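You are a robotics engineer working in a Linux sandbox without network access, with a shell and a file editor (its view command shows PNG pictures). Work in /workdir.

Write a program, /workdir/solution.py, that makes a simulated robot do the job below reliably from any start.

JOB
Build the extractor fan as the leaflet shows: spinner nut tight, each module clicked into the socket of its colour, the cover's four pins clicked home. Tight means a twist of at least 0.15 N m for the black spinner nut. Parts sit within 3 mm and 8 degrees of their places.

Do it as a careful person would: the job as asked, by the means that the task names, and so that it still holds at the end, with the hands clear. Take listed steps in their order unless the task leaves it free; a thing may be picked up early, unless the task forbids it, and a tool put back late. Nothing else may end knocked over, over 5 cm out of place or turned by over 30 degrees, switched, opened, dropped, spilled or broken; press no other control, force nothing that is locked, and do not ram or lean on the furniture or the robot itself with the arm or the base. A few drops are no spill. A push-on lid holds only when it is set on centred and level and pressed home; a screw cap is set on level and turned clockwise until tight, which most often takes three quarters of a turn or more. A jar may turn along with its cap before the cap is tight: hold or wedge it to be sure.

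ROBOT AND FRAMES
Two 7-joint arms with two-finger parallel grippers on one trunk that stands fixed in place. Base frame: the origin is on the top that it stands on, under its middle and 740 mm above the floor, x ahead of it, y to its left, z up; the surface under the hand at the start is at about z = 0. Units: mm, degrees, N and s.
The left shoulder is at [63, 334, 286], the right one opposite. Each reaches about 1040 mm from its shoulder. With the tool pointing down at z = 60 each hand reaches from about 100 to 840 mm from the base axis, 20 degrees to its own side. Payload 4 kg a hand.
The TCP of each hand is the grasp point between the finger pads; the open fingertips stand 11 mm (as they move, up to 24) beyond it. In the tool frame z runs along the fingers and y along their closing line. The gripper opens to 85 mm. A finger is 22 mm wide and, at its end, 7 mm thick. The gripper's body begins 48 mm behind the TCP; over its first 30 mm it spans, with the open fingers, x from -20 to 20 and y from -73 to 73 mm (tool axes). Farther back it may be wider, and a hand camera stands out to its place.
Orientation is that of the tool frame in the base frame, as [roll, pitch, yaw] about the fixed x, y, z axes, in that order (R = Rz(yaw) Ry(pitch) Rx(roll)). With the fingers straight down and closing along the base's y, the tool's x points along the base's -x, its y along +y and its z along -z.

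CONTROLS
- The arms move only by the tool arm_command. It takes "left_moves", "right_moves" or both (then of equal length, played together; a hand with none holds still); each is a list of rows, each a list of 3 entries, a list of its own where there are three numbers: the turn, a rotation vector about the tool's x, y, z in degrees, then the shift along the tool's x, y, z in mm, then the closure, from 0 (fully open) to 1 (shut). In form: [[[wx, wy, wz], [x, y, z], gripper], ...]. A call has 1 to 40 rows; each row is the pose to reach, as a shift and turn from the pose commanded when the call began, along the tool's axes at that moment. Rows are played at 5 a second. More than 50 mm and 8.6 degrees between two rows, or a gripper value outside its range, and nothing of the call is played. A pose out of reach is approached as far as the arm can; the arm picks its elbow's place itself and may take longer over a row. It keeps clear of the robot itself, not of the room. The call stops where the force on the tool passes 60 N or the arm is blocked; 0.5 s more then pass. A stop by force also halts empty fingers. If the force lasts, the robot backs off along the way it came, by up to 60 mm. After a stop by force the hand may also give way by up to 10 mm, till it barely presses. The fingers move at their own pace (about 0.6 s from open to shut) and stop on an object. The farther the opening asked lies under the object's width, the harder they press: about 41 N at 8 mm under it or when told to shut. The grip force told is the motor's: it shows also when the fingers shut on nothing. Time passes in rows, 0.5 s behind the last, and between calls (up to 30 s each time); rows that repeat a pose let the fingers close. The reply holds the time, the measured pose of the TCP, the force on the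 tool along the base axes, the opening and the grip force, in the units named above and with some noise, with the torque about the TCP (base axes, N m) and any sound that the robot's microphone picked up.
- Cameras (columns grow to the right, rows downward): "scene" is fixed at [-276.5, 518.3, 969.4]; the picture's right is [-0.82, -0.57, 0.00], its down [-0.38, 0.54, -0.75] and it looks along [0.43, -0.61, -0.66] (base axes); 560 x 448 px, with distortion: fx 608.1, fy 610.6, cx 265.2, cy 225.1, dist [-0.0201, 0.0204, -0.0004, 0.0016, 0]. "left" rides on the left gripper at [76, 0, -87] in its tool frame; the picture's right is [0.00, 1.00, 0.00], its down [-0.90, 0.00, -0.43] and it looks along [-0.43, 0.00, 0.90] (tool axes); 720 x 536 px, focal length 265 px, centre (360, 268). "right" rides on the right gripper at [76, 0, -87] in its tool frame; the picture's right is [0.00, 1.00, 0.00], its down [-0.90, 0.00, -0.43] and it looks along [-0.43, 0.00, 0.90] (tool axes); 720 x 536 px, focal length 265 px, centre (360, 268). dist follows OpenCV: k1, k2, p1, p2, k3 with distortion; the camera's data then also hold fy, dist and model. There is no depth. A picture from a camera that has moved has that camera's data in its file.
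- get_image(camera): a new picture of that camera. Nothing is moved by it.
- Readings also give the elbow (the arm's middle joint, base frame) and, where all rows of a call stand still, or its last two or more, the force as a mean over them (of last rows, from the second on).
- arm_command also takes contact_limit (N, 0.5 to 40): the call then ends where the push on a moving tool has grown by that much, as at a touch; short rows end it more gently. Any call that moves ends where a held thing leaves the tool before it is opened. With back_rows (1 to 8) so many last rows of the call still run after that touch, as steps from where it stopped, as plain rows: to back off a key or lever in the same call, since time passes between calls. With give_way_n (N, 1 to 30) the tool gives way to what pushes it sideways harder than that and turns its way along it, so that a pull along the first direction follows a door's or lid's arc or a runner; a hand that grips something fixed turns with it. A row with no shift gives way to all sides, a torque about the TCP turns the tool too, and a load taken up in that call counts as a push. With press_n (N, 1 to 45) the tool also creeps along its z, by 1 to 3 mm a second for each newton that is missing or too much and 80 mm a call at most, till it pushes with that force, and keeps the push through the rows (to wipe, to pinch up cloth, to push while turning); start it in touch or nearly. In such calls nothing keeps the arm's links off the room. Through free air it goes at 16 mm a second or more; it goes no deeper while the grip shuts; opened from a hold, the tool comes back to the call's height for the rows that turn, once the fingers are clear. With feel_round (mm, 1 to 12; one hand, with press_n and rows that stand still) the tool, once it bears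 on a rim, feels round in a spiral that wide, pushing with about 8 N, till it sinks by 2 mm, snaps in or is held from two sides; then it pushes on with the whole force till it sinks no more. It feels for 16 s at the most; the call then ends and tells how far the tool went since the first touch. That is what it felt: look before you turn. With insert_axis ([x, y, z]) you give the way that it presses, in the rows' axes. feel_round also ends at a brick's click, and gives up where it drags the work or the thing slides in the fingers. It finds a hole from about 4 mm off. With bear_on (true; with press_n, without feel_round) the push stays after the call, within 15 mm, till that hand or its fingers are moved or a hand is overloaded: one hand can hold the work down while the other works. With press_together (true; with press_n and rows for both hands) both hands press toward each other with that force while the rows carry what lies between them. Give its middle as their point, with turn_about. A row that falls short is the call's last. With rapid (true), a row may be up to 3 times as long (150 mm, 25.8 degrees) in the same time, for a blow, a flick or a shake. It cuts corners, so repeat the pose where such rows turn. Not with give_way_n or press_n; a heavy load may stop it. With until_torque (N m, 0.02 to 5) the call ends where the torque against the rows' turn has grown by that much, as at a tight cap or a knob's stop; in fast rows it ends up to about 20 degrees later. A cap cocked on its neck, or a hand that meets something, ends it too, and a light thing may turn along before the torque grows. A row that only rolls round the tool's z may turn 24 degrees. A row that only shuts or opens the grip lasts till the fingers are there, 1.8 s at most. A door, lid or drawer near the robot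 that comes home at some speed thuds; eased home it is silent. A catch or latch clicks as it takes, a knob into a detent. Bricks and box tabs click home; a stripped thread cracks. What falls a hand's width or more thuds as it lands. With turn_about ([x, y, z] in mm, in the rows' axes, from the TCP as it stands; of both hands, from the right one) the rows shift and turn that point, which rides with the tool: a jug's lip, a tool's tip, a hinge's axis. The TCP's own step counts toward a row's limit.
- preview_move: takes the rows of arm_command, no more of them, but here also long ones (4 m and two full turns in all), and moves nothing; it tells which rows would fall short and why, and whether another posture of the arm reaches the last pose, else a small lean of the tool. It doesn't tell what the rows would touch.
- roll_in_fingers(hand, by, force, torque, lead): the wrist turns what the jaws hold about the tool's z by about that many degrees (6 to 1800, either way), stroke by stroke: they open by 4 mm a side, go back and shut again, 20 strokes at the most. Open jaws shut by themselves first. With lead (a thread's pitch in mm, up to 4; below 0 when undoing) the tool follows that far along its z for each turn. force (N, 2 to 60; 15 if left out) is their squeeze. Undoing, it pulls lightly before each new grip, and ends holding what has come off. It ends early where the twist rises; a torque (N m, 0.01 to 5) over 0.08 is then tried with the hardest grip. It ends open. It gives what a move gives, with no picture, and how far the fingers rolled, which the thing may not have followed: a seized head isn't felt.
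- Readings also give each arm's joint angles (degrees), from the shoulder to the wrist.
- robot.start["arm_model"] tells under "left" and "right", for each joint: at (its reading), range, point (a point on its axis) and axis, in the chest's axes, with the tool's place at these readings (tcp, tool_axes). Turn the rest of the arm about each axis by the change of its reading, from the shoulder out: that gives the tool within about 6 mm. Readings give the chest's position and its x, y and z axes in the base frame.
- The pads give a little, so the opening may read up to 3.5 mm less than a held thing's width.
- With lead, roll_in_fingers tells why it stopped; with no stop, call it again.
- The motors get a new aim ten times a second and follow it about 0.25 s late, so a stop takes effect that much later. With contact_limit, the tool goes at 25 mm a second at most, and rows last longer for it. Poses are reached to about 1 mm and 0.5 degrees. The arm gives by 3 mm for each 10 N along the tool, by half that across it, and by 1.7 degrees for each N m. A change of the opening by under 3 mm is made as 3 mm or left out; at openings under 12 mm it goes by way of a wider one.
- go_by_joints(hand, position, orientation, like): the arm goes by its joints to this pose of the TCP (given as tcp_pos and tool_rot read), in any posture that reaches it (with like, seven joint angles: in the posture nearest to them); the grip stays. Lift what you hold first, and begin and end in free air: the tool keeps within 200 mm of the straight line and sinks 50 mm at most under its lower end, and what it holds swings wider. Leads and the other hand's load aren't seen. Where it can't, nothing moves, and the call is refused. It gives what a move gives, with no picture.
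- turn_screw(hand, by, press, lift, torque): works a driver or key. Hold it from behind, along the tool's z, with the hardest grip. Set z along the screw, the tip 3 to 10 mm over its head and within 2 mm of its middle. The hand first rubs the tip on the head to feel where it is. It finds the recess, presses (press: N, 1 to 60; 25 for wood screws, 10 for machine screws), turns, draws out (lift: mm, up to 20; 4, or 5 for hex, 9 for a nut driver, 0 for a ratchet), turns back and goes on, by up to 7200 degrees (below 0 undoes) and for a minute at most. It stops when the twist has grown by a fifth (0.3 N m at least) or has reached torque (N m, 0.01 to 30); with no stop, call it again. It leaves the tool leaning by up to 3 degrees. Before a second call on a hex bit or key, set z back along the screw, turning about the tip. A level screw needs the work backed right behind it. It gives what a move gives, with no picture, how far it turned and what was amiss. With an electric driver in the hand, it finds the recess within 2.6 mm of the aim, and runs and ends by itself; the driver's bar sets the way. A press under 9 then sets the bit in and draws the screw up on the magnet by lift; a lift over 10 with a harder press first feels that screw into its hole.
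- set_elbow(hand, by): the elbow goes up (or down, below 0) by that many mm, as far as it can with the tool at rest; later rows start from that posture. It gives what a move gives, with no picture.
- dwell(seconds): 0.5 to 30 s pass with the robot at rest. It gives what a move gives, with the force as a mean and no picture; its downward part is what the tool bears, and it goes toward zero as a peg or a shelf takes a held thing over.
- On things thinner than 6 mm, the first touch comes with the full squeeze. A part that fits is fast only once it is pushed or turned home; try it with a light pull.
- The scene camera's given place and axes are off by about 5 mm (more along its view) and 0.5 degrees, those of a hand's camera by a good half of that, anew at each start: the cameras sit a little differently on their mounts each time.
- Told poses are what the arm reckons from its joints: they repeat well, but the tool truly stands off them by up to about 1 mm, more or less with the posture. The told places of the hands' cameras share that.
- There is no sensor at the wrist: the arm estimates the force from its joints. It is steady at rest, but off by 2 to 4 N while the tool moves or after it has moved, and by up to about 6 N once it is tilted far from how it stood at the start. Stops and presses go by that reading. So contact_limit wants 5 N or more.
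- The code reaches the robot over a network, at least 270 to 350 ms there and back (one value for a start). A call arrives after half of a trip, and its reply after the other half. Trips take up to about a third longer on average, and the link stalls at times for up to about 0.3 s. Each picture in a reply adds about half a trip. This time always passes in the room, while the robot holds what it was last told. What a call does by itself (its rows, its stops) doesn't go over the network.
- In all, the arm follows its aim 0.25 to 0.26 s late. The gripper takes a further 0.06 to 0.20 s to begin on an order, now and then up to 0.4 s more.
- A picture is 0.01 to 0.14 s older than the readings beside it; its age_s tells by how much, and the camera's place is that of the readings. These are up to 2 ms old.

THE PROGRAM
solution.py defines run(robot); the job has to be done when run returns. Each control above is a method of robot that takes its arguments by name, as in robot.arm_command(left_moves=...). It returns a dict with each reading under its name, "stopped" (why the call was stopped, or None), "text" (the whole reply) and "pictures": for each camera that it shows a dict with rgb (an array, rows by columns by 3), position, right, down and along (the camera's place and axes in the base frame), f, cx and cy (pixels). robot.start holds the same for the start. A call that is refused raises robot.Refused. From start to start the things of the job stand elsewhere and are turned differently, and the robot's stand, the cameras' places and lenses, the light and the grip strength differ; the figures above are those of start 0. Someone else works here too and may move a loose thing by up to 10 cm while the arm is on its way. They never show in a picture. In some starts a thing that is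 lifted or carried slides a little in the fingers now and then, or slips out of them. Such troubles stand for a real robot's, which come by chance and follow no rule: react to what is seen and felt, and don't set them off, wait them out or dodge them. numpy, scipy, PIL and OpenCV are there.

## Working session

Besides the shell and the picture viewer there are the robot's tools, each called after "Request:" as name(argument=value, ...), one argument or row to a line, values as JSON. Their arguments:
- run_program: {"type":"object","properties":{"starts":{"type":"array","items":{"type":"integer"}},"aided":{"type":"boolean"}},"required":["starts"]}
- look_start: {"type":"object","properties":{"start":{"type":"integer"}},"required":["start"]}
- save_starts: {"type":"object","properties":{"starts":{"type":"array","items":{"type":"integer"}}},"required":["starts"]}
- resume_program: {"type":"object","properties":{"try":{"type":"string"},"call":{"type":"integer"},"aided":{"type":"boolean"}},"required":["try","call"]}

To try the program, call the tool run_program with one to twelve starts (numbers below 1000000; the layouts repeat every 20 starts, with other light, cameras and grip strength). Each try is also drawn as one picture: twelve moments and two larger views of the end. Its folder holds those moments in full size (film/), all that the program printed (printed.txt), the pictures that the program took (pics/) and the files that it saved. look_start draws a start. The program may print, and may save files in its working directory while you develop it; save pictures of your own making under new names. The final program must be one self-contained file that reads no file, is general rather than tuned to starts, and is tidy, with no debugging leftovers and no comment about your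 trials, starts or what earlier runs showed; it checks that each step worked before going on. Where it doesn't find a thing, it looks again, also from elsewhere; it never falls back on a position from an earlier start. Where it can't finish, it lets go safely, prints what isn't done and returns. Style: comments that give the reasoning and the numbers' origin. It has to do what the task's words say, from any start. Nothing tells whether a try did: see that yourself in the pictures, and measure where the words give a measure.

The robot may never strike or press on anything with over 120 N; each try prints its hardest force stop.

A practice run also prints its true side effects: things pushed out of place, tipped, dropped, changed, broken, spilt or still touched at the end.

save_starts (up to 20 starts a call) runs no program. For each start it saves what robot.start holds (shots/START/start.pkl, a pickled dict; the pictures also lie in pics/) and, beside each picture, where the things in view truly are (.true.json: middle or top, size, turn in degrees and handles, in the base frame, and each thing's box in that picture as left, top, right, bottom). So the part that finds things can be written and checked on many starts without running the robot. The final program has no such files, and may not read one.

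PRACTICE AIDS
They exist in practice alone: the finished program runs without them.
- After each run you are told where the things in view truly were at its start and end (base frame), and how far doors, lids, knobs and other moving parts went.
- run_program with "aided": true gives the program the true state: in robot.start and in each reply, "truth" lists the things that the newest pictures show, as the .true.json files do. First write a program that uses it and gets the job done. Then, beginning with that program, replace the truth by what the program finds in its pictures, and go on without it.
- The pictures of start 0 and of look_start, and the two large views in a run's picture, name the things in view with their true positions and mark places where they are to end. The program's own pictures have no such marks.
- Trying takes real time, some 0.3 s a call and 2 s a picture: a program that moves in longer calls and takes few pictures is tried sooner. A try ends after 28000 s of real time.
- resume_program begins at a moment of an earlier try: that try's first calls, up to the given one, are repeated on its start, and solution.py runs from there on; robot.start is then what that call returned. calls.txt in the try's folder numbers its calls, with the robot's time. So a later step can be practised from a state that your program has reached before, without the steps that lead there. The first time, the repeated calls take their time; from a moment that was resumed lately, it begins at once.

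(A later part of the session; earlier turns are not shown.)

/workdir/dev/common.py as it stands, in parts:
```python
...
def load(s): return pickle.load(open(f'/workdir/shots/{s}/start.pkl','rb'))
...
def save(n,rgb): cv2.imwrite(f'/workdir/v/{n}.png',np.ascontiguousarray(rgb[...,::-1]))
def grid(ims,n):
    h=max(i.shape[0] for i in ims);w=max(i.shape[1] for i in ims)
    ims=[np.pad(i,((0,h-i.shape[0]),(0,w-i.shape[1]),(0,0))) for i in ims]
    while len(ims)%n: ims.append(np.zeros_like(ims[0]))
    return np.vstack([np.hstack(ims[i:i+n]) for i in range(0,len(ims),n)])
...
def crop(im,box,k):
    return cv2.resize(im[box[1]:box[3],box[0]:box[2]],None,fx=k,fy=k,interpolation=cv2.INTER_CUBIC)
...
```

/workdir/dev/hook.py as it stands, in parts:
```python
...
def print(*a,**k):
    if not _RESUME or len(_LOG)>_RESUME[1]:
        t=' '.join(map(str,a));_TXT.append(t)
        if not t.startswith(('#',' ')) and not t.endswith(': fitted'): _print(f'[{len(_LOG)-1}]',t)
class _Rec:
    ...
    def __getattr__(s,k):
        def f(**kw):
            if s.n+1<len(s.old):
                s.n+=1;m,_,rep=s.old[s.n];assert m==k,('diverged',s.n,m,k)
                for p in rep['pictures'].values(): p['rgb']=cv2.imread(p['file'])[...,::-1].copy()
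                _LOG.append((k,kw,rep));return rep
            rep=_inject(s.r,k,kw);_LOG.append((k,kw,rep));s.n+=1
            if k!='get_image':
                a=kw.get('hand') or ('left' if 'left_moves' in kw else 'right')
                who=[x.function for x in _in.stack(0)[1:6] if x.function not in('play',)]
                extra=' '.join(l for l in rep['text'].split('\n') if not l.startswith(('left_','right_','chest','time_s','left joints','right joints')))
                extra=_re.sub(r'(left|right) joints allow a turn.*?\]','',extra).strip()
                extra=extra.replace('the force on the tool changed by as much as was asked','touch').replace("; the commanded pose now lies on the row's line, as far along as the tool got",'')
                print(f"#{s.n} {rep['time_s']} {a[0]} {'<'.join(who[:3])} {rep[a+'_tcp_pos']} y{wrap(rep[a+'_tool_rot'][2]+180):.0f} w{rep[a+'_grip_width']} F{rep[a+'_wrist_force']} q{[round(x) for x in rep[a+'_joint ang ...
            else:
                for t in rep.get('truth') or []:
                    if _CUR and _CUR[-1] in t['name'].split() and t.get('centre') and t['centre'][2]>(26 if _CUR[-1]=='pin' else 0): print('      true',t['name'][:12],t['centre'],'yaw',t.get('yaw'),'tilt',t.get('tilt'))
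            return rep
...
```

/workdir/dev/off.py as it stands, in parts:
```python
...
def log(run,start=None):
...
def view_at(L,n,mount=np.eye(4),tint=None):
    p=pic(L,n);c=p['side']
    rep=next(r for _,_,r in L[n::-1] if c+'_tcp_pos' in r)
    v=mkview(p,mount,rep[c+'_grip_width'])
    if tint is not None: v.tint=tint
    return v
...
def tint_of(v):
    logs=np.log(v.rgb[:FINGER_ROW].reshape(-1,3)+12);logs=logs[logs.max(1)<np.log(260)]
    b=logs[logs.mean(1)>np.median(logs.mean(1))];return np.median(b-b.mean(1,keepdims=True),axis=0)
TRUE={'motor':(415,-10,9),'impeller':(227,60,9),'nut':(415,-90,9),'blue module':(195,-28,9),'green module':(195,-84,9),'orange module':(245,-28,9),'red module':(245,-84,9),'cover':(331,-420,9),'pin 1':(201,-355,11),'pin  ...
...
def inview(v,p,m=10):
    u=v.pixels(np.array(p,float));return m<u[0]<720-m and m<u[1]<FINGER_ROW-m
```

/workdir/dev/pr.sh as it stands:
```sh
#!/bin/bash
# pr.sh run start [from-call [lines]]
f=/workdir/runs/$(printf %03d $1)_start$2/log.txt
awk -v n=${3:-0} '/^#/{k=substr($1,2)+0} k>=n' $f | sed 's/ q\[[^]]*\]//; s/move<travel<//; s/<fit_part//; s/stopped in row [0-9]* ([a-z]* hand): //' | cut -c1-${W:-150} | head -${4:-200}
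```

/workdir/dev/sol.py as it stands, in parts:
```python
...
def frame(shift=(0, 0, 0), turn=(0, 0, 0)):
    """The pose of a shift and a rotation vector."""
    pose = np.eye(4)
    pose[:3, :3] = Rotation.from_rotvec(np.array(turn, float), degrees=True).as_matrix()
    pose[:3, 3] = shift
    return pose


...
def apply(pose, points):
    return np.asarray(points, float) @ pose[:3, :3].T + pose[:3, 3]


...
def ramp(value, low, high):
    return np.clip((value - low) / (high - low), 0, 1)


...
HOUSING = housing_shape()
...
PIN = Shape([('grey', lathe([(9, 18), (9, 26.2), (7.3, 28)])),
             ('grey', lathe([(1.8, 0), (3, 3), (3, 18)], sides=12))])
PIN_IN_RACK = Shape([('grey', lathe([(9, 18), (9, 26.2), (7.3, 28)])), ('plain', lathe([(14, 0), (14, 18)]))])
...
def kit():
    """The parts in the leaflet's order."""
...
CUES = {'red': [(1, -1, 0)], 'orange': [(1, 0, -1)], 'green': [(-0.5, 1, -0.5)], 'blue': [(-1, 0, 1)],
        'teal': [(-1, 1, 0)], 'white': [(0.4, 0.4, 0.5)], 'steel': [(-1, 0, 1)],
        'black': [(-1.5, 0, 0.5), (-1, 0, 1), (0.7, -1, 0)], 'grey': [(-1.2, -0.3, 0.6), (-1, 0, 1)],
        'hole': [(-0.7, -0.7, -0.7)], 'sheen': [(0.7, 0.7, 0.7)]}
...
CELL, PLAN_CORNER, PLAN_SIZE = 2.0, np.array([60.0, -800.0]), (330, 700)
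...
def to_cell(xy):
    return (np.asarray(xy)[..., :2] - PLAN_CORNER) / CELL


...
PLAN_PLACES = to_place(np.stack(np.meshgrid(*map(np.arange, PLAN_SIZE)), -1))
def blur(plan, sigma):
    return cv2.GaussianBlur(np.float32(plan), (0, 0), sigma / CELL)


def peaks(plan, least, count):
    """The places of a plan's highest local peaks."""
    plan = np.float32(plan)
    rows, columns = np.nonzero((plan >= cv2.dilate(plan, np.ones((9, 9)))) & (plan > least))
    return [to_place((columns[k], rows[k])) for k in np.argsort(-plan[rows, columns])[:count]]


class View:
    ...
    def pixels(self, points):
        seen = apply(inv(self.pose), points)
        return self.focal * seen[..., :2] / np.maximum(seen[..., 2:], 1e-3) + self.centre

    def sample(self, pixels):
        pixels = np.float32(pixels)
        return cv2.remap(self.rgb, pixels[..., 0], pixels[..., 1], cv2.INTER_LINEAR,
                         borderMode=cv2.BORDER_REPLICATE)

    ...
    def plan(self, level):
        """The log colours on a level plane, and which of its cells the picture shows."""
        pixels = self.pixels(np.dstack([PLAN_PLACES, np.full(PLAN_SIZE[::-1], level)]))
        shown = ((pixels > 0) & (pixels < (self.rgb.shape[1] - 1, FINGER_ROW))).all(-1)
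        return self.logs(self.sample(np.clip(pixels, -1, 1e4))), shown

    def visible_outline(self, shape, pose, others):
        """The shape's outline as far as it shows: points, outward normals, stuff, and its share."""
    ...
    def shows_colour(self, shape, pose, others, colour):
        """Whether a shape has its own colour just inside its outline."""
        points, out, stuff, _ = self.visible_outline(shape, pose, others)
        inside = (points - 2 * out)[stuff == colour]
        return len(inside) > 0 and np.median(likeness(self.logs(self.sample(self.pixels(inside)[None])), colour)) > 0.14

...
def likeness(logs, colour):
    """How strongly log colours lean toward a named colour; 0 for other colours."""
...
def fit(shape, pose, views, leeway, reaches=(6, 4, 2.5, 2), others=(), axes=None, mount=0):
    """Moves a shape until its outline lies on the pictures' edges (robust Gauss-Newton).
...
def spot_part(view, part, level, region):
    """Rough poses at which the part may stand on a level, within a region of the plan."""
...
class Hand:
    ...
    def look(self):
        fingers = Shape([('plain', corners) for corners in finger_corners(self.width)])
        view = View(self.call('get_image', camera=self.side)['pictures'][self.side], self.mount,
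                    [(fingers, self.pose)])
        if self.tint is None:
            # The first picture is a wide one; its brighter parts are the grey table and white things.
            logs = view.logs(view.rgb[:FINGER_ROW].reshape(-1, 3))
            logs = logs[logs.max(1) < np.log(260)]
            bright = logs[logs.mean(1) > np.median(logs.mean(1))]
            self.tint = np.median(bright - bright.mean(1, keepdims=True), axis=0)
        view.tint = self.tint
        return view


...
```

```bash
cd /workdir && grep -n "60 N\|force on the tool passed\|blocked\|passed" runs/024_start28/log.txt | cut -c1-330; cd dev; cat > t12.py <<'E'
from off import *
L=log(24,24);ns=[n for n,(k,_,r) in enumerate(L) if k=='get_image'];print(ns)
ims=[]
for n in (27,40,52,54):
    if n in ns:
        v=view_at(L,n);u=v.pixels(np.array([415,-10,30.])).astype(int);print(n,u)
        ims.append(crop(np.uint8(v.rgb),[max(0,u[0]-60),max(0,u[1]-60),max(0,u[0]-60)+120,max(0,u[1]-60)+120],3))
L=log(24,32);ns=[n for n,(k,_,r) in enumerate(L) if k=='get_image'];print(ns[:22],ns[-12:])
for n in ns:
    v=view_at(L,n);u=v.pixels(np.array([201,-445,30.])).astype(int)
    if 60<u[0]<660 and 60<u[1]<290 and (n<60 or n>330) and len(ims)<12:
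        im=crop(np.uint8(v.rgb),[u[0]-60,u[1]-60,u[0]+60,u[1]+60],3).copy();cv2.putText(im,str(n),(3,14),0,0.5,(255,255,0),1);ims.append(im)
save('m',grid(ims,4))
E
python t12.py
```

```text
217:#156 498.6 l call<lower<press [209.6, -265.9, 103.2] y89 w0.0 F[0.7, 0.5, 2.2] q[69, 53, -15, 64, 13, 65, 7] 31 heard: snap stops so far: 1, the hardest at 60 N stopped in row 12 (left hand): the force on the tool passed its limit at 60 N (the readings are from after the stop); the commanded pose is now the mea
218:#157 500.2 l call<move<rise [209.7, -266.1, 128.7] y89 w0.0 F[-0.2, -0.1, -0.4] q[69, 51, -15, 62, 12, 68, 7]  stops so far: 1, the hardest at 60 N
220:#158 502.7 l call<move<travel [183.5, -43.9, 161.1] y108 w0.0 F[-1.1, 0.3, 0.5] q[61, 23, -14, 109, 7, 49, -6]  stops so far: 1, the hardest at 60 N
223:#160 505.7 l call<move<travel [195.5, -84.3, 73.9] y90 w34.0 F[0.4, -0.3, -0.1] q[61, 36, -15, 106, 14, 39, 6]  stops so far: 1, the hardest at 60 N
227:#162 507.8 l call<move<take [195.9, -84.8, 65.8] y90 w34.0 F[0.4, 0.4, 0.4] q[61, 37, -15, 107, 14, 38, 5]  stops so far: 1, the hardest at 60 N
228:#163 509.9 l call<lower<take [196.1, -84.5, 45.4] y90 w34.0 F[0.0, 0.9, 1.3] q[62, 40, -14, 107, 15, 35, 4] 7 stops so far: 1, the hardest at 60 N
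229:#164 511.4 l call<open_to<take [196.2, -84.7, 45.9] y90 w18.1 F[0.3, 0.8, 1.8] q[62, 39, -14, 107, 15, 35, 4]  stops so far: 1, the hardest at 60 N
230:#165 513.2 l call<move<rise [195.7, -84.9, 67.3] y90 w18.1 F[0.3, 1.6, 0.7] q[61, 37, -15, 107, 14, 38, 5]  stops so far: 1, the hardest at 60 N
231:#166 516.9 l call<move<travel [323.9, -266.9, 160.5] y90 w18.1 F[-0.2, 0.4, 0.7] q[61, 56, -16, 45, 13, 80, 18]  stops so far: 1, the hardest at 60 N
232:#167 519.8 l call<lower<travel [324.5, -266.9, 111.2] y90 w18.1 F[0.2, 0.0, 0.6] q[60, 58, -15, 50, 14, 73, 18] 12 stops so far: 1, the hardest at 60 N
237:#169 522.0 l call<move<set_in [324.7, -267.1, 103.3] y90 w18.1 F[0.5, 0.0, 0.4] q[60, 59, -15, 50, 13, 72, 17]  stops so far: 1, the hardest at 60 N
242:#171 524.1 l call<move<set_in [324.9, -267.4, 100.4] y90 w18.1 F[0.4, 0.4, 0.9] q[60, 59, -15, 51, 14, 72, 17]  stops so far: 1, the hardest at 60 N
243:#172 526.4 l call<lower<set_in [324.4, -267.4, 95.1] y90 w18.1 F[0.0, 1.1, 1.0] q[60, 59, -15, 51, 14, 71, 17] 7 stops so far: 1, the hardest at 60 N stopped in row 5 (left hand): touch
244:#173 529.2 l call<lower<fit_part [324.3, -267.2, 89.7] y90 w18.1 F[-0.5, 2.4, 1.5] q[60, 59, -15, 51, 14, 71, 17] 15 heard: snap stops so far: 1, the hardest at 60 N stopped in row 8 (left hand): touch
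245:#174 530.7 l call<open_to<let_go [324.8, -268.0, 89.7] y90 w33.6 F[0.0, 1.2, 0.3] q[60, 60, -15, 51, 14, 71, 17]  stops so far: 1, the hardest at 60 N
246:#175 532.6 l call<move<rise [324.5, -267.8, 125.9] y90 w33.6 F[-0.5, 1.2, 1.2] q[60, 58, -15, 48, 13, 75, 18]  stops so far: 1, the hardest at 60 N
247:#176 533.9 l call<move<travel [323.7, -266.1, 124.2] y90 w0.0 F[-0.7, 1.0, 2.1] q[60, 57, -15, 49, 13, 75, 17]  stops so far: 1, the hardest at 60 N
250:#178 536.1 l call<move<press [323.6, -265.9, 113.0] y90 w0.0 F[-0.5, 0.4, 2.5] q[60, 58, -15, 50, 13, 73, 17]  stops so far: 1, the hardest at 60 N
251:#179 539.5 l call<lower<press [324.0, -266.6, 103.1] y90 w0.0 F[-0.8, 0.7, 3.0] q[60, 58, -15, 51, 13, 72, 17] 14 stops so far: 1, the hardest at 60 N stopped in row 11 (left hand): touch
252:#180 541.2 l call<move<rise [324.2, -266.8, 128.0] y90 w0.0 F[-0.6, 0.8, 0.6] q[60, 57, -15, 49, 13, 75, 18]  stops so far: 1, the hardest at 60 N
254:#181 544.2 l call<move<travel [225.7, 10.0, 161.9] y117 w0.0 F[1.8, 0.4, 0.4] q[53, 19, -13, 115, 6, 47, -6]  stops so far: 1, the hardest at 60 N
257:#183 547.4 l call<move<travel [246.0, -27.6, 74.9] y90 w34.0 F[-0.4, -0.1, 0.7] q[51, 33, -16, 113, 15, 36, 13]  stops so far: 1, the hardest at 60 N
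261:#185 549.5 l call<move<take [245.8, -28.2, 64.7] y90 w34.0 F[-1.5, 0.3, 0.6] q[52, 35, -15, 113, 16, 34, 13]  stops so far: 1, the hardest at 60 N
262:#186 551.6 l call<lower<take [245.5, -27.6, 44.4] y90 w34.0 F[-0.7, 0.8, 0.6] q[53, 37, -14, 114, 17, 31, 12] 7 stops so far: 1, the hardest at 60 N
263:#187 553.3 l call<open_to<take [245.7, -27.6, 44.7] y90 w18.1 F[-0.6, 0.9, 1.0] q[53, 37, -14, 114, 17, 31, 12]  stops so far: 1, the hardest at 60 N
264:#188 555.2 l call<move<rise [245.9, -27.7, 66.9] y90 w18.1 F[0.1, 0.3, -0.1] q[52, 34, -15, 113, 16, 34, 13]  stops so far: 1, the hardest at 60 N
265:#189 558.2 l call<move<travel [208.8, -155.6, 160.3] y90 w18.1 F[0.7, 0.6, 0.5] q[61, 36, -19, 86, 13, 60, 6]  stops so far: 1, the hardest at 60 N
266:#190 561.3 l call<lower<travel [208.7, -155.2, 110.7] y90 w18.1 F[-0.8, 0.0, 0.8] q[62, 40, -18, 90, 14, 53, 5] 12 stops so far: 1, the hardest at 60 N
271:#192 563.5 l call<move<set_in [209.0, -155.9, 102.9] y90 w18.1 F[0.1, 0.5, 1.2] q[62, 41, -18, 90, 15, 52, 5]  stops so far: 1, the hardest at 60 N
276:#194 565.6 l call<move<set_in [207.5, -155.4, 99.8] y90 w18.1 F[0.2, 0.1, 1.0] q[62, 41, -18, 90, 15, 51, 5]  stops so far: 1, the hardest at 60 N
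277:#195 567.8 l call<lower<set_in [207.6, -154.8, 94.6] y90 w18.1 F[1.1, 0.5, 2.1] q[62, 41, -17, 91, 15, 50, 5] 7 stops so far: 1, the hardest at 60 N stopped in row 5 (left hand): touch
278:#196 569.9 l call<lower<fit_part [207.6, -154.8, 94.1] y90 w18.1 F[1.2, 0.8, 2.8] q[62, 41, -17, 91, 15, 50, 5] 15 stops so far: 1, the hardest at 60 N stopped in row 6 (left hand): touch
279:#197 571.3 l call<open_to<let_go [208.1, -155.7, 94.0] y90 w33.6 F[0.9, 0.0, 0.8] q[62, 41, -17, 90, 15, 50, 5]  stops so far: 1, the hardest at 60 N
280:#198 573.3 l call<move<rise [207.9, -155.7, 130.1] y90 w33.6 F[0.6, -0.1, 0.4] q[62, 38, -18, 88, 14, 55, 6]  stops so far: 1, the hardest at 60 N
281:#199 574.6 l call<move<travel [209.6, -156.8, 123.4] y90 w0.0 F[-0.1, 0.2, 0.8] q[62, 39, -18, 88, 14, 55, 6]  stops so far: 1, the hardest at 60 N
284:#201 576.8 l call<move<press [209.7, -157.4, 112.9] y90 w0.0 F[-0.2, 0.0, 0.0] q[62, 40, -18, 89, 14, 53, 5]  stops so far: 1, the hardest at 60 N
285:#202 580.0 l call<lower<press [210.1, -157.5, 106.5] y90 w0.0 F[-0.6, 0.6, 0.5] q[62, 41, -18, 89, 15, 53, 5] 22 stops so far: 1, the hardest at 60 N stopped in row 11 (left hand): touch
286:#203 583.3 l call<lower<press [209.4, -157.2, 102.9] y90 w0.0 F[-0.5, 1.5, 1.7] q[62, 41, -18, 90, 15, 52, 5] 31 heard: snap stops so far: 1, the hardest at 60 N stopped in row 12 (left hand): touch
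287:#204 585.0 l call<move<rise [209.5, -157.7, 127.9] y90 w0.0 F[0.0, -0.2, 0.4] q[62, 39, -18, 88, 14, 55, 6]  stops so far: 1, the hardest at 60 N
289:#205 587.3 l call<move<travel [180.3, 11.2, 160.9] y111 w0.0 F[0.8, 0.1, 0.9] q[56, 17, -17, 118, 7, 46, -8]  stops so far: 1, the hardest at 60 N
292:#207 590.3 l call<move<travel [195.4, -28.8, 74.8] y89 w34.0 F[-0.2, -0.3, 2.0] q[56, 32, -17, 116, 16, 34, 6]  stops so far: 1, the hardest at 60 N
296:#209 592.4 l call<move<take [196.1, -28.8, 65.9] y90 w34.0 F[-0.5, 0.4, 1.3] q[58, 33, -16, 117, 17, 33, 4]  stops so far: 1, the hardest at 60 N
297:#210 594.5 l call<lower<take [195.8, -29.0, 44.0] y90 w34.0 F[0.2, -0.4, 0.3] q[59, 36, -15, 117, 18, 29, 3] 7 stops so far: 1, the hardest at 60 N
298:#211 596.1 l call<open_to<take [195.9, -29.1, 44.3] y90 w18.1 F[0.4, -0.5, 0.4] q[59, 36, -15, 117, 18, 29, 3]  stops so far: 1, the hardest at 60 N
299:#212 598.0 l call<move<rise [195.7, -29.1, 66.5] y90 w18.1 F[-0.9, -0.5, 0.2] q[58, 33, -16, 116, 17, 33, 4]  stops so far: 1, the hardest at 60 N
300:#213 601.5 l call<move<travel [325.2, -155.3, 160.8] y90 w18.1 F[-0.1, 0.9, 0.4] q[51, 41, -18, 76, 14, 65, 18]  stops so far: 1, the hardest at 60 N
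301:#214 604.6 l call<lower<travel [324.8, -155.4, 110.6] y90 w18.1 F[0.1, -0.2, 1.3] q[52, 45, -18, 79, 15, 58, 17] 12 stops so far: 1, the hardest at 60 N
306:#216 607.0 l call<move<set_in [323.6, -155.4, 102.5] y90 w18.1 F[0.3, 0.2, 1.3] q[52, 45, -18, 80, 15, 57, 17]  stops so far: 1, the hardest at 60 N
311:#218 609.1 l call<move<set_in [323.9, -156.0, 99.2] y90 w18.1 F[-0.2, 0.6, 1.4] q[52, 46, -17, 80, 15, 57, 17]  stops so far: 1, the hardest at 60 N
312:#219 611.3 l call<lower<set_in [324.1, -155.8, 94.6] y90 w18.1 F[-0.1, 0.5, 2.5] q[52, 46, -17, 80, 15, 56, 17] 7 stops so far: 1, the hardest at 60 N stopped in row 5 (left hand): touch
313:#220 613.7 l call<lower<fit_part [323.7, -155.4, 92.6] y90 w18.1 F[-0.5, 0.9, 0.1] q[52, 46, -17, 80, 15, 56, 17] 15 stops so far: 1, the hardest at 60 N stopped in row 7 (left hand): touch
314:#221 615.1 l call<open_to<let_go [324.1, -155.9, 93.6] y90 w33.6 F[0.1, 0.5, 0.8] q[52, 46, -17, 80, 15, 56, 17]  stops so far: 1, the hardest at 60 N
315:#222 617.0 l call<move<rise [323.9, -156.0, 129.5] y90 w33.6 F[-0.9, 0.3, 1.4] q[52, 44, -18, 78, 14, 61, 18]  stops so far: 1, the hardest at 60 N
316:#223 618.3 l call<move<travel [323.4, -157.0, 123.9] y90 w0.0 F[-0.7, -0.3, 1.6] q[52, 44, -18, 78, 15, 60, 17]  stops so far: 1, the hardest at 60 N
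319:#225 620.5 l call<move<press [323.7, -156.6, 113.1] y90 w0.0 F[-1.3, -0.7, 1.2] q[51, 45, -18, 79, 14, 58, 18]  stops so far: 1, the hardest at 60 N
320:#226 623.8 l call<lower<press [324.5, -157.2, 106.1] y90 w0.0 F[0.1, -1.0, 1.6] q[51, 46, -18, 79, 15, 57, 17] 22 stops so far: 1, the hardest at 60 N stopped in row 12 (left hand): touch
321:#227 627.1 l call<lower<press [323.8, -156.6, 103.0] y90 w0.0 F[-0.9, 1.3, 1.8] q[51, 46, -18, 80, 15, 57, 17] 31 heard: snap stops so far: 1, the hardest at 60 N stopped in row 12 (left hand): touch
322:#228 628.9 l call<move<rise [323.6, -156.9, 128.0] y90 w0.0 F[-0.7, -0.1, 0.6] q[51, 44, -18, 78, 14, 60, 18]  stops so far: 1, the hardest at 60 N
324:#229 631.6 l call<move<travel [389.5, 4.9, 280.3] y135 w0.0 F[0.4, 1.2, 0.8] q[38, 23, -9, 83, 4, 74, -3]  stops so far: 1, the hardest at 60 N
325:#230 634.3 r call<move<travel [289.4, -404.6, 192.9] y162 w36.4 F[-1.0, 0.7, -1.8] q[-8, 0, 10, 130, 0, 49, 0]  stops so far: 1, the hardest at 60 N
328:#232 637.3 l call<move<travel [389.5, 175.9, 279.7] y155 w0.0 F[0.4, 0.5, 1.8] q[23, 10, -2, 101, 1, 69, -1]  stops so far: 1, the hardest at 60 N
329:#233 640.1 r call<move<travel [226.5, -234.2, 164.1] y-150 w36.4 F[-0.7, -0.4, -1.5] q[14, -2, -14, 140, -1, 43, 2]  stops so far: 1, the hardest at 60 N
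332:#235 643.7 r call<move<travel [290.0, -405.4, 193.2] y162 w36.4 F[-0.6, -0.4, -2.7] q[-8, 0, 10, 130, 0, 50, 0]  stops so far: 1, the hardest at 60 N
335:#237 646.5 r call<move<travel [330.9, -418.0, 104.8] y-180 w50.4 F[-0.9, -0.8, 0.2] q[-12, 18, 8, 132, -4, 30, 23]  stops so far: 1, the hardest at 60 N
339:#239 648.6 r call<move<take [330.3, -418.4, 96.3] y180 w50.4 F[0.1, 0.3, -2.2] q[-13, 19, 7, 133, -5, 28, 24]  stops so far: 1, the hardest at 60 N
340:#240 650.5 r call<lower<take [330.5, -418.7, 77.4] y-180 w50.4 F[-1.5, -0.2, -1.8] q[-14, 22, 6, 134, -6, 24, 25] 7 stops so far: 1, the hardest at 60 N
341:#241 652.3 r call<open_to<take [330.6, -418.7, 77.8] y-180 w34.0 F[-1.0, -0.2, -0.4] q[-13, 22, 6, 134, -6, 24, 25]  stops so far: 1, the hardest at 60 N
342:#242 654.1 r call<move<rise [331.4, -418.3, 99.3] y-180 w34.0 F[-0.5, 0.2, -2.3] q[-12, 18, 7, 133, -5, 29, 24]  stops so far: 1, the hardest at 60 N
343:#243 657.8 r call<move<travel [265.0, -209.4, 194.3] y-180 w34.0 F[-0.6, -0.9, -3.1] q[14, 0, -15, 130, 0, 50, -30]  stops so far: 1, the hardest at 60 N
344:#244 659.8 r call<lower<travel [265.9, -209.5, 172.5] y-180 w34.0 F[-1.7, -0.8, -2.0] q[15, 3, -16, 133, 1, 44, -31] 12 stops so far: 1, the hardest at 60 N
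348:#246 661.9 r call<move<set_in [266.6, -210.8, 164.8] y-180 w34.0 F[-1.0, -0.6, -0.8] q[15, 4, -15, 134, 1, 42, -31]  stops so far: 1, the hardest at 60 N
352:#248 663.8 r call<move<set_in [265.5, -211.2, 161.5] y-180 w34.0 F[-1.5, -0.5, -1.6] q[15, 4, -15, 134, 2, 42, -31]  stops so far: 1, the hardest at 60 N
353:#249 669.0 r call<lower<set_in [266.3, -211.5, 119.0] y-180 w34.0 F[-1.6, -0.1, -0.1] q[17, 11, -14, 138, 6, 30, -36] 7 stops so far: 1, the hardest at 60 N stopped in row 20 (right hand): touch
354:#250 670.7 r call<open_to<let_go [266.3, -211.5, 118.9] y-180 w50.0 F[-0.6, 0.2, -1.3] q[17, 11, -14, 138, 6, 30, -36]  stops so far: 1, the hardest at 60 N
355:#251 672.6 r call<move<rise [266.4, -211.4, 153.1] y-180 w50.0 F[-1.3, 0.1, -2.5] q[16, 6, -15, 135, 2, 40, -33]  stops so far: 1, the hardest at 60 N
357:#253 675.8 r call<move<travel [249.8, -218.9, 217.5] y-149 w50.0 F[0.7, 0.0, -0.3] q[14, 7, -18, 120, 2, 68, -2]  stops so far: 1, the hardest at 60 N
361:#255 680.4 r call<move<travel [390.4, -726.8, 280.7] y130 w50.0 F[-1.3, -0.3, -1.6] q[-37, 30, 23, 72, -11, 80, 9]  stops so far: 1, the hardest at 60 N
362:#256 684.5 l call<move<travel [186.0, -317.4, 141.5] y101 w0.0 F[1.3, 2.1, 1.1] q[68, 44, -19, 78, 22, 41, -16]  stops so far: 1, the hardest at 60 N
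364:#258 687.0 r call<move<travel [389.8, -809.3, 280.1] y125 w50.0 F[-0.8, -0.2, -0.1] q[-45, 40, 24, 55, -15, 88, 9]  stops so far: 1, the hardest at 60 N
365:#259 689.8 l call<move<travel [203.4, -399.7, 78.7] y74 w34.0 F[0.7, 2.0, 0.3] q[70, 70, -27, 33, 22, 71, 22]  stops so far: 1, the hardest at 60 N
368:#261 691.9 l call<move<take [203.6, -400.9, 68.0] y74 w34.0 F[-0.1, 1.6, 1.7] q[70, 71, -27, 33, 22, 70, 22]  stops so far: 1, the hardest at 60 N
369:#262 693.6 l call<lower<take [203.4, -400.5, 55.5] y74 w34.0 F[1.1, 0.3, 1.4] q[70, 71, -27, 34, 22, 69, 21] 7 stops so far: 1, the hardest at 60 N
370:#263 695.3 l call<open_to<take [203.2, -400.5, 55.5] y75 w17.6 F[0.6, 1.0, 1.2] q[70, 71, -27, 34, 22, 68, 21]  stops so far: 1, the hardest at 60 N
371:#264 697.2 l call<move<rise [202.9, -401.2, 77.5] y75 w17.6 F[0.6, 1.2, 1.7] q[71, 70, -27, 33, 22, 71, 21]  stops so far: 1, the hardest at 60 N
372:#265 698.8 l call<raise_elbow<travel [203.4, -401.0, 77.4] y75 w17.6 F[1.4, 0.7, 0.7] q[72, 69, -19, 33, 14, 70, 24]  left hand out of reach, approached as far as the arm can: row 1 stops so far: 1, the hardest at 60 N
373:#266 702.7 l call<move<travel [332.2, -209.8, 168.7] y120 w17.6 F[1.1, 1.0, 0.6] q[60, 40, -7, 76, 7, 55, -8]  stops so far: 1, the hardest at 60 N
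374:#267 704.4 l call<lower<travel [332.1, -210.2, 151.3] y120 w17.6 F[0.4, 1.7, 1.6] q[60, 41, -7, 77, 7, 52, -8] 12 stops so far: 1, the hardest at 60 N
379:#269 706.7 l call<move<set_in [333.4, -211.3, 143.5] y121 w17.6 F[0.8, 1.5, 0.9] q[59, 42, -7, 77, 7, 52, -9]  stops so far: 1, the hardest at 60 N
384:#271 708.6 l call<move<set_in [333.4, -210.9, 140.6] y120 w17.6 F[0.9, 0.9, 1.1] q[59, 42, -7, 78, 7, 51, -8]  stops so far: 1, the hardest at 60 N
385:#272 711.1 l call<lower<set_in [333.5, -211.5, 127.4] y120 w17.6 F[-0.1, 2.3, 4.5] q[59, 43, -7, 78, 7, 49, -8] 7 stops so far: 1, the hardest at 60 N
386:#273 712.2 l call<lower<set_in [333.4, -211.5, 127.3] y120 w17.6 F[0.3, 1.1, 1.9] q[59, 43, -7, 78, 7, 49, -8]  stops so far: 1, the hardest at 60 N
387:#274 714.9 l call<lower<fit_part [333.2, -211.2, 122.7] y120 w17.6 F[-0.2, 2.3, -0.2] q[59, 43, -7, 79, 7, 49, -9] 15 stops so far: 1, the hardest at 60 N stopped in row 9 (left hand): touch
388:#275 716.5 l call<open_to<let_go [333.3, -211.7, 123.7] y120 w33.6 F[-0.1, 1.9, 0.7] q[59, 43, -7, 78, 7, 49, -9]  stops so far: 1, the hardest at 60 N
389:#276 718.3 l call<move<rise [333.9, -211.4, 154.0] y120 w33.6 F[-0.2, 1.0, -0.1] q[59, 41, -7, 76, 7, 53, -8]  stops so far: 1, the hardest at 60 N
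390:#277 721.8 l call<move<travel [390.2, 198.1, 279.6] y158 w33.6 F[0.6, 0.1, -0.3] q[26, 8, 5, 103, -1, 69, 2]  stops so far: 1, the hardest at 60 N
391:#278 726.2 r call<move<travel [331.9, -211.1, 153.0] y180 w0.0 F[0.7, -0.9, -2.5] q[16, 12, -8, 126, 2, 41, -26]  stops so far: 1, the hardest at 60 N
394:#280 728.4 r call<move<press [330.8, -210.1, 142.5] y180 w0.0 F[-0.9, -2.1, -1.9] q[17, 14, -8, 127, 3, 39, -27]  stops so far: 1, the hardest at 60 N
395:#281 731.9 r call<lower<press [330.9, -209.7, 127.6] y180 w0.0 F[-1.4, -0.9, -0.1] q[17, 16, -8, 129, 3, 36, -28] 22 heard: snap stops so far: 1, the hardest at 60 N stopped in row 13 (right hand): touch
396:#282 733.6 r call<move<rise [331.0, -209.4, 152.4] y180 w0.0 F[-1.8, 0.4, -2.4] q[16, 12, -8, 126, 2, 41, -26]  stops so far: 1, the hardest at 60 N
399:#283 737.3 r call<move<travel [390.7, -620.5, 280.7] y139 w0.0 F[-0.7, -0.4, -0.9] q[-27, 20, 20, 88, -7, 73, 6]  stops so far: 1, the hardest at 60 N
[6, 9, 11, 13, 16, 21, 23, 25, 27, 30, 32, 35, 37, 40, 44, 46, 48, 50, 55, 57, 60, 64, 68, 70, 73, 77, 81, 83, 86, 90, 94]
27 [ -8 171]
40 [195 283]
[5, 8, 11, 13, 15, 20, 22, 24, 26, 29, 32, 35, 37, 39, 41, 43, 45, 47, 52, 55, 62, 64] [316, 318, 325, 331, 333, 335, 337, 340, 342, 345, 349, 351]
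```

View /workdir/v/m.png

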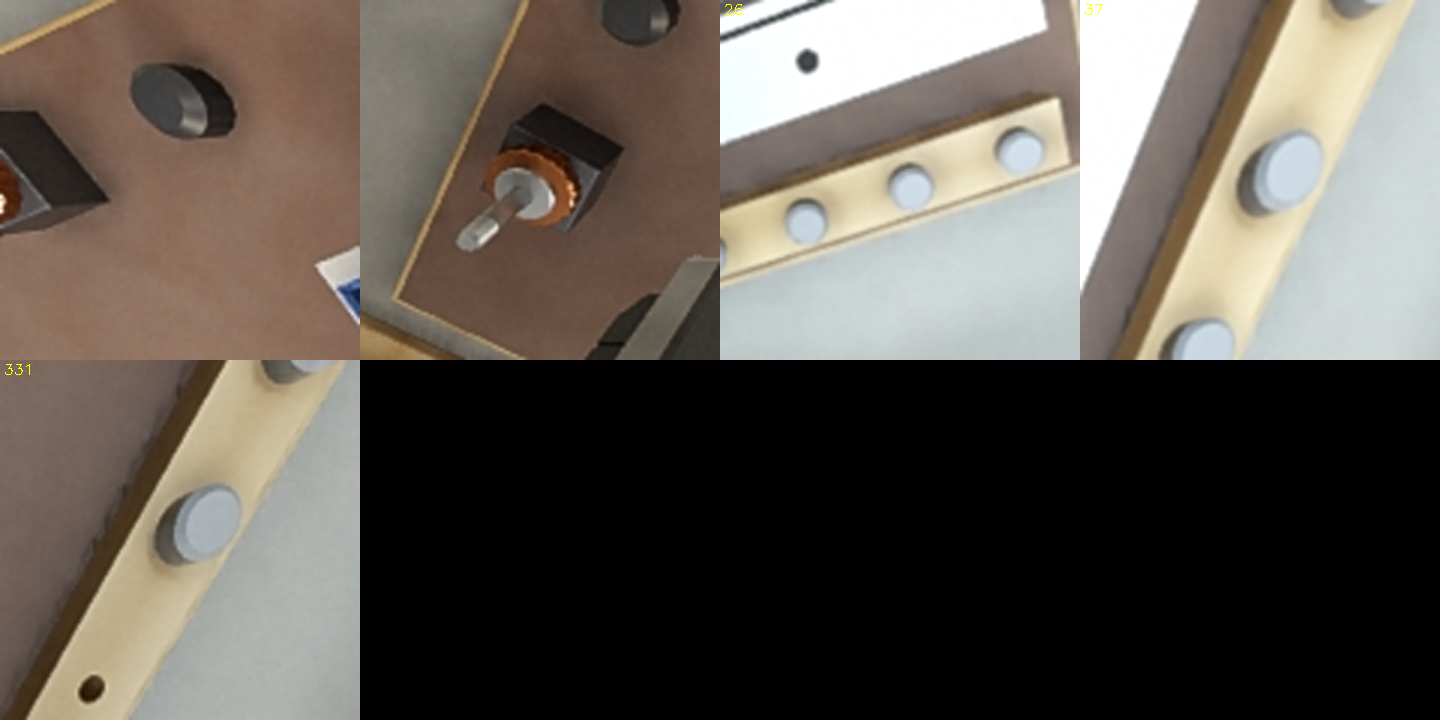

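```bash
cd /workdir && sed -i 's/ stops so far: [0-9]*, the hardest at [0-9]* N//' runs/024_*/log.txt && sed -i "s/if x.function not in('play',)/if x.function not in('play','call')/; s/_in.stack(0)\[1:6\]/_in.stack(0)[1:7]/; s/extra=extra.replace('the force on the tool changed/extra=_re.sub(r'stops so far.*? N','',extra).replace('the force on the tool changed/" dev/hook.py && W=140 dev/pr.sh 24 28 155 2; python - <<'E'
import pickle
L=pickle.load(open('/workdir/runs/024_start28/x_log.pkl','rb'))
k,kw,r=L[156];print(len(kw['left_moves']),kw['left_moves'][0],kw['left_moves'][-1])
E
```

```text
#155 495.4 l call<lower<press [210.0, -265.1, 106.1] y89 w0.0 F[1.1, 0.7, 1.1] 22 touch
#156 498.6 l call<lower<press [209.6, -265.9, 103.2] y89 w0.0 F[0.7, 0.5, 2.2] 31 heard: snap the force on the tool passed its limit at 60 N
13 [[0.0, -1.2294459700477214e-32, 6.60835269291713e-17], [5.684341886080802e-14, 0.0, 1.919785503253749], 1.0] [[0.0, -1.2294459700477214e-32, 6.60835269291713e-17], [5.684341886080802e-14, 0.0, 24.957211542298694], 1.0]
```

```bash
cd /workdir/dev && cat > t13.py <<'E'
"""recall of recognise, stage by stage, on the survey pictures of a run"""
from off import *
import collections
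run=int(sys.argv[1]);R=collections.defaultdict(list)
for d in sorted(glob.glob(f'/workdir/runs/{run:03d}_start*')):
    st=int(d.split('start')[-1]);L=log(run,st)
    end=next((n for n,(k,kw,r) in enumerate(L) if k=='arm_command' and 'contact_limit' in kw),len(L))
    tint={};H=frame((265,-210,53))
    for n in range(min(end,70)):
        if L[n][0]!='get_image': continue
        v=view_at(L,n);side=L[n][1]['camera'];v.tint=tint.setdefault(side,tint_of(v))
        parts=kit();T={t['name']:t for t in L[n][2]['truth']}
        for p in parts: p.pose=frame(TRUE[p.name])
        for p in parts:
            key=p.name if p.shape is not PIN else 'pin';sh=PIN_IN_RACK if p.shape is PIN else p.shape
            if not any(norm(np.array(t.get('centre',(0,0,0)))[:2]-p.pose[:2,3])<3 for t in L[n][2]['truth']): continue
            if not all(inview(v,q,2) for q in apply(p.pose,p.shape.corners)): continue
            oth=[(HOUSING,H)]+[(q.shape,q.pose) for q in parts if q is not p]
            if v.visible_outline(sh,p.pose,oth)[3]<0.75: continue
            region=(abs(PLAN_PLACES[...,0]-315)<160)&(abs(PLAN_PLACES[...,1]+208)<322)
            g=[g for g in spot_part(v,p,p.pose[2,3],region) if norm(g[:2,3]-p.pose[:2,3])<15]
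            if not g: R[key].append((st,n,'nospot'));continue
            m=max((fit(sh,x,[v],(6,6,1,0,0,15),(8,6,4,2.5,2),oth) for x in g),key=lambda m:m.support)
            if m.support<0.7 or m.shown<0.6: R[key].append((st,n,f'sup{m.support:.2f}'));continue
            R[key].append((st,n,'ok' if v.shows_colour(sh,m.pose,oth,p.colour) else 'colour'))
for k,x in R.items():
    c=collections.Counter(t[2][:3] for t in x);print(k,dict(c),[t for t in x if t[2]!='ok'][:7])
E
time python t13.py 24
```

```text
impeller {'ok': 26} []
nut {'ok': 132} []
red module {'ok': 102} []
green module {'ok': 74} []
orange module {'ok': 72, 'sup': 4} [(25, 7, 'sup0.38'), (32, 8, 'sup0.41'), (33, 9, 'sup0.47'), (34, 8, 'sup0.50')]
blue module {'ok': 71} []
motor {'nos': 6, 'ok': 37, 'sup': 1} [(24, 16, 'nospot'), (24, 35, 'nospot'), (24, 55, 'nospot'), (24, 68, 'nospot'), (33, 16, 'nospot'), (33, 36, 'nospot'), (34, 44, 'sup0.70')]
pin {'nos': 54, 'ok': 90} [(24, 23, 'nospot'), (24, 25, 'nospot'), (24, 27, 'nospot'), (24, 27, 'nospot'), (24, 30, 'nospot'), (24, 37, 'nospot'), (24, 37, 'nospot')]
cover {'ok': 11} []
real	1m5.084s
user	1m2.115s
sys	0m3.212s
```

```bash
cd /workdir/dev && cat > t14.py <<'E'
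from off import *
import collections
R=collections.defaultdict(list)
region=(abs(PLAN_PLACES[...,0]-315)<160)&(abs(PLAN_PLACES[...,1]+208)<322)
def blobs(m,shown,radius):
    w=blur(shown,0.7*radius);like=blur(m*shown,0.7*radius)/np.maximum(w,1e-3)
    (yy, xy), (_, xx) = map(np.gradient, np.gradient(like))
    return blur(((-(xx + yy) / 2 - np.hypot((xx - yy) / 2, xy)) * (0.7 * radius / CELL) ** 2).clip(0)*region*shown,radius/2)
M={'pin':{'like':(lambda l:ramp(likeness(l,'grey'),.12,.3),9,26),'blue':(lambda l:l@(-1,0,1),9,26),'dark':(lambda l:l@(-1.2,-.3,.6),9,26)},
   'motor':{'like':(lambda l:ramp(likeness(l,'orange'),.12,.3),20,26),'or':(lambda l:l@(1,0,-1),18,26),'blk':(lambda l:l@(-1.5,0,.5),22,15),'dark':(lambda l:l@(-.4,-.3,-.3),22,15)},
   'nut':{'like':(lambda l:ramp(likeness(l,'black'),.12,.3),13,10),'blk':(lambda l:l@(-1.5,0,.5),13,10),'blue':(lambda l:l@(-1,0,1),13,10)},
   'red module':{'like':(lambda l:ramp(likeness(l,'red'),.12,.3),14,15),'cue':(lambda l:l@CUES['red'][0],14,15)},
   'orange module':{'like':(lambda l:ramp(likeness(l,'orange'),.12,.3),14,15),'cue':(lambda l:l@CUES['orange'][0],14,15)},
   'impeller':{'like':(lambda l:ramp(likeness(l,'teal'),.12,.3),34,10),'cue':(lambda l:l@CUES['teal'][0],34,10)}}
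for d in sorted(glob.glob('/workdir/runs/024_start*')):
    st=int(d.split('start')[-1]);L=log(24,st)
    end=next((n for n,(k,kw,r) in enumerate(L) if k=='arm_command' and 'contact_limit' in kw),len(L))
    tint={};H=frame((265,-210,53))
    for n in range(min(end,70)):
        if L[n][0]!='get_image': continue
        v=view_at(L,n);side=L[n][1]['camera'];v.tint=tint.setdefault(side,tint_of(v))
        parts=kit();cache={}
        for p in parts: p.pose=frame(TRUE[p.name])
        for p in parts:
            key=p.name if p.shape is not PIN else 'pin';sh=PIN_IN_RACK if p.shape is PIN else p.shape
            if key not in M or not any(norm(np.array(t.get('centre',(0,0,0)))[:2]-p.pose[:2,3])<3 for t in L[n][2]['truth']): continue
            if not all(inview(v,q,2) for q in apply(p.pose,p.shape.corners)): continue
            oth=[(HOUSING,H)]+[(q.shape,q.pose) for q in parts if q is not p]
            if v.visible_outline(sh,p.pose,oth)[3]<0.75: continue
            for name,(f,r,h) in M[key].items():
                if (key,name) not in cache:
                    logs,shown=v.plan(p.pose[2,3]+h);b=blobs(f(logs),shown,r);cache[key,name]=b,peaks(b,0.003,30)
                b,pk=cache[key,name];k=next((i for i,at in enumerate(pk) if norm(at-p.pose[:2,3])<max(8,r*.6)),99)
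                c=to_cell(pk[k]).astype(int) if k<99 else None
                R[key,name].append((k,b[c[1],c[0]] if k<99 else 0))
for k,x in R.items():
    x=np.array(x);print(k,len(x),'rank p50/90/97/max',np.percentile(x[:,0],(50,90,97,100)).round(),'resp p0/3/10/50',np.percentile(x[:,1],(0,3,10,50)).round(3))
E
time python t14.py
```

```text
('impeller', 'like') 26 rank p50/90/97/max [0. 0. 0. 0.] resp p0/3/10/50 [0.149 0.151 0.166 0.172]
('impeller', 'cue') 26 rank p50/90/97/max [0. 0. 0. 0.] resp p0/3/10/50 [0.112 0.114 0.116 0.125]
('nut', 'like') 132 rank p50/90/97/max [ 0.  0. 99. 99.] resp p0/3/10/50 [0.    0.    0.114 0.128]
('nut', 'blk') 132 rank p50/90/97/max [ 2. 99. 99. 99.] resp p0/3/10/50 [0.    0.    0.    0.113]
('nut', 'blue') 132 rank p50/90/97/max [ 1.  6.  7. 99.] resp p0/3/10/50 [0.    0.047 0.052 0.056]
('red module', 'like') 102 rank p50/90/97/max [ 0.  0.  0. 99.] resp p0/3/10/50 [0.    0.111 0.114 0.152]
('red module', 'cue') 102 rank p50/90/97/max [ 0. 99. 99. 99.] resp p0/3/10/50 [0.    0.    0.    0.076]
('orange module', 'like') 76 rank p50/90/97/max [ 0. 99. 99. 99.] resp p0/3/10/50 [0.    0.    0.    0.139]
('orange module', 'cue') 76 rank p50/90/97/max [ 0. 99. 99. 99.] resp p0/3/10/50 [0.    0.    0.    0.071]
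('motor', 'like') 44 rank p50/90/97/max [ 1.  8. 99. 99.] resp p0/3/10/50 [0.    0.    0.012 0.051]
('motor', 'or') 44 rank p50/90/97/max [99. 99. 99. 99.] resp p0/3/10/50 [0. 0. 0. 0.]
('motor', 'blk') 44 rank p50/90/97/max [99. 99. 99. 99.] resp p0/3/10/50 [0. 0. 0. 0.]
('motor', 'dark') 44 rank p50/90/97/max [99. 99. 99. 99.] resp p0/3/10/50 [0. 0. 0. 0.]
('pin', 'like') 144 rank p50/90/97/max [ 4. 16. 77. 99.] resp p0/3/10/50 [0.    0.006 0.028 0.071]
('pin', 'blue') 144 rank p50/90/97/max [ 3.  5.  6. 99.] resp p0/3/10/50 [0.    0.037 0.041 0.048]
('pin', 'dark') 144 rank p50/90/97/max [99. 99. 99. 99.] resp p0/3/10/50 [0. 0. 0. 0.]
real	0m39.839s
user	0m38.530s
sys	0m2.597s
```

```bash
cd /workdir/dev && cat > t15.py <<'E'
from off import *
import collections
R=collections.defaultdict(list)
for d in sorted(glob.glob('/workdir/runs/024_start*')):
    st=int(d.split('start')[-1]);L=log(24,st)
    tint={};H=frame((265,-210,53))
    for n in range(36):
        if L[n][0]!='get_image': continue
        v=view_at(L,n);side=L[n][1]['camera'];v.tint=tint.setdefault(side,tint_of(v))
        parts=kit()
        for p in parts: p.pose=frame(TRUE[p.name])
        for p in parts:
            key=p.name if p.shape is not PIN else 'pin';sh=PIN_IN_RACK if p.shape is PIN else p.shape
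            if key not in('pin','nut','motor') or not all(inview(v,q,2) for q in apply(p.pose,p.shape.corners)): continue
            oth=[(HOUSING,H)]+[(q.shape,q.pose) for q in parts if q is not p]
            m=fit(sh,p.pose,[v],(6,6,1,0,0,15),(6,4,2.5,2),oth)
            if m.shown<0.75 or m.support<0.7: continue
            P,o,s,_=v.visible_outline(sh,m.pose,oth);l=v.logs(v.sample(v.pixels((P-2*o)[s==p.colour])[None]))[0]
            R[key].append((np.median(l[:,0]-l[:,1]),np.median(l[:,1]-l[:,2]),np.median(l.mean(1)),np.median(likeness(l,p.colour))))
for k,x in R.items(): print(k,len(x));print(np.percentile(x,(0,5,50,95,100),axis=0).round(2).T)
E
python t15.py
```

```text
nut 97
[[-0.01  0.    0.04  0.11  0.13]
 [-0.05 -0.03 -0.02  0.02  0.05]
 [ 3.32  3.47  3.95  4.29  4.45]
 [ 0.17  0.18  0.24  0.27  0.28]]
motor 23
[[0.38 0.42 0.47 0.49 0.49]
 [0.4  0.41 0.44 0.48 0.49]
 [4.19 4.22 4.39 4.87 4.98]
 [0.51 0.57 0.6  0.66 0.66]]
pin 104
[[-0.03 -0.02 -0.01  0.04  0.07]
 [-0.06 -0.05 -0.04  0.02  0.06]
 [ 4.35  4.69  5.13  5.36  5.51]
 [ 0.21  0.22  0.25  0.27  0.27]]
```

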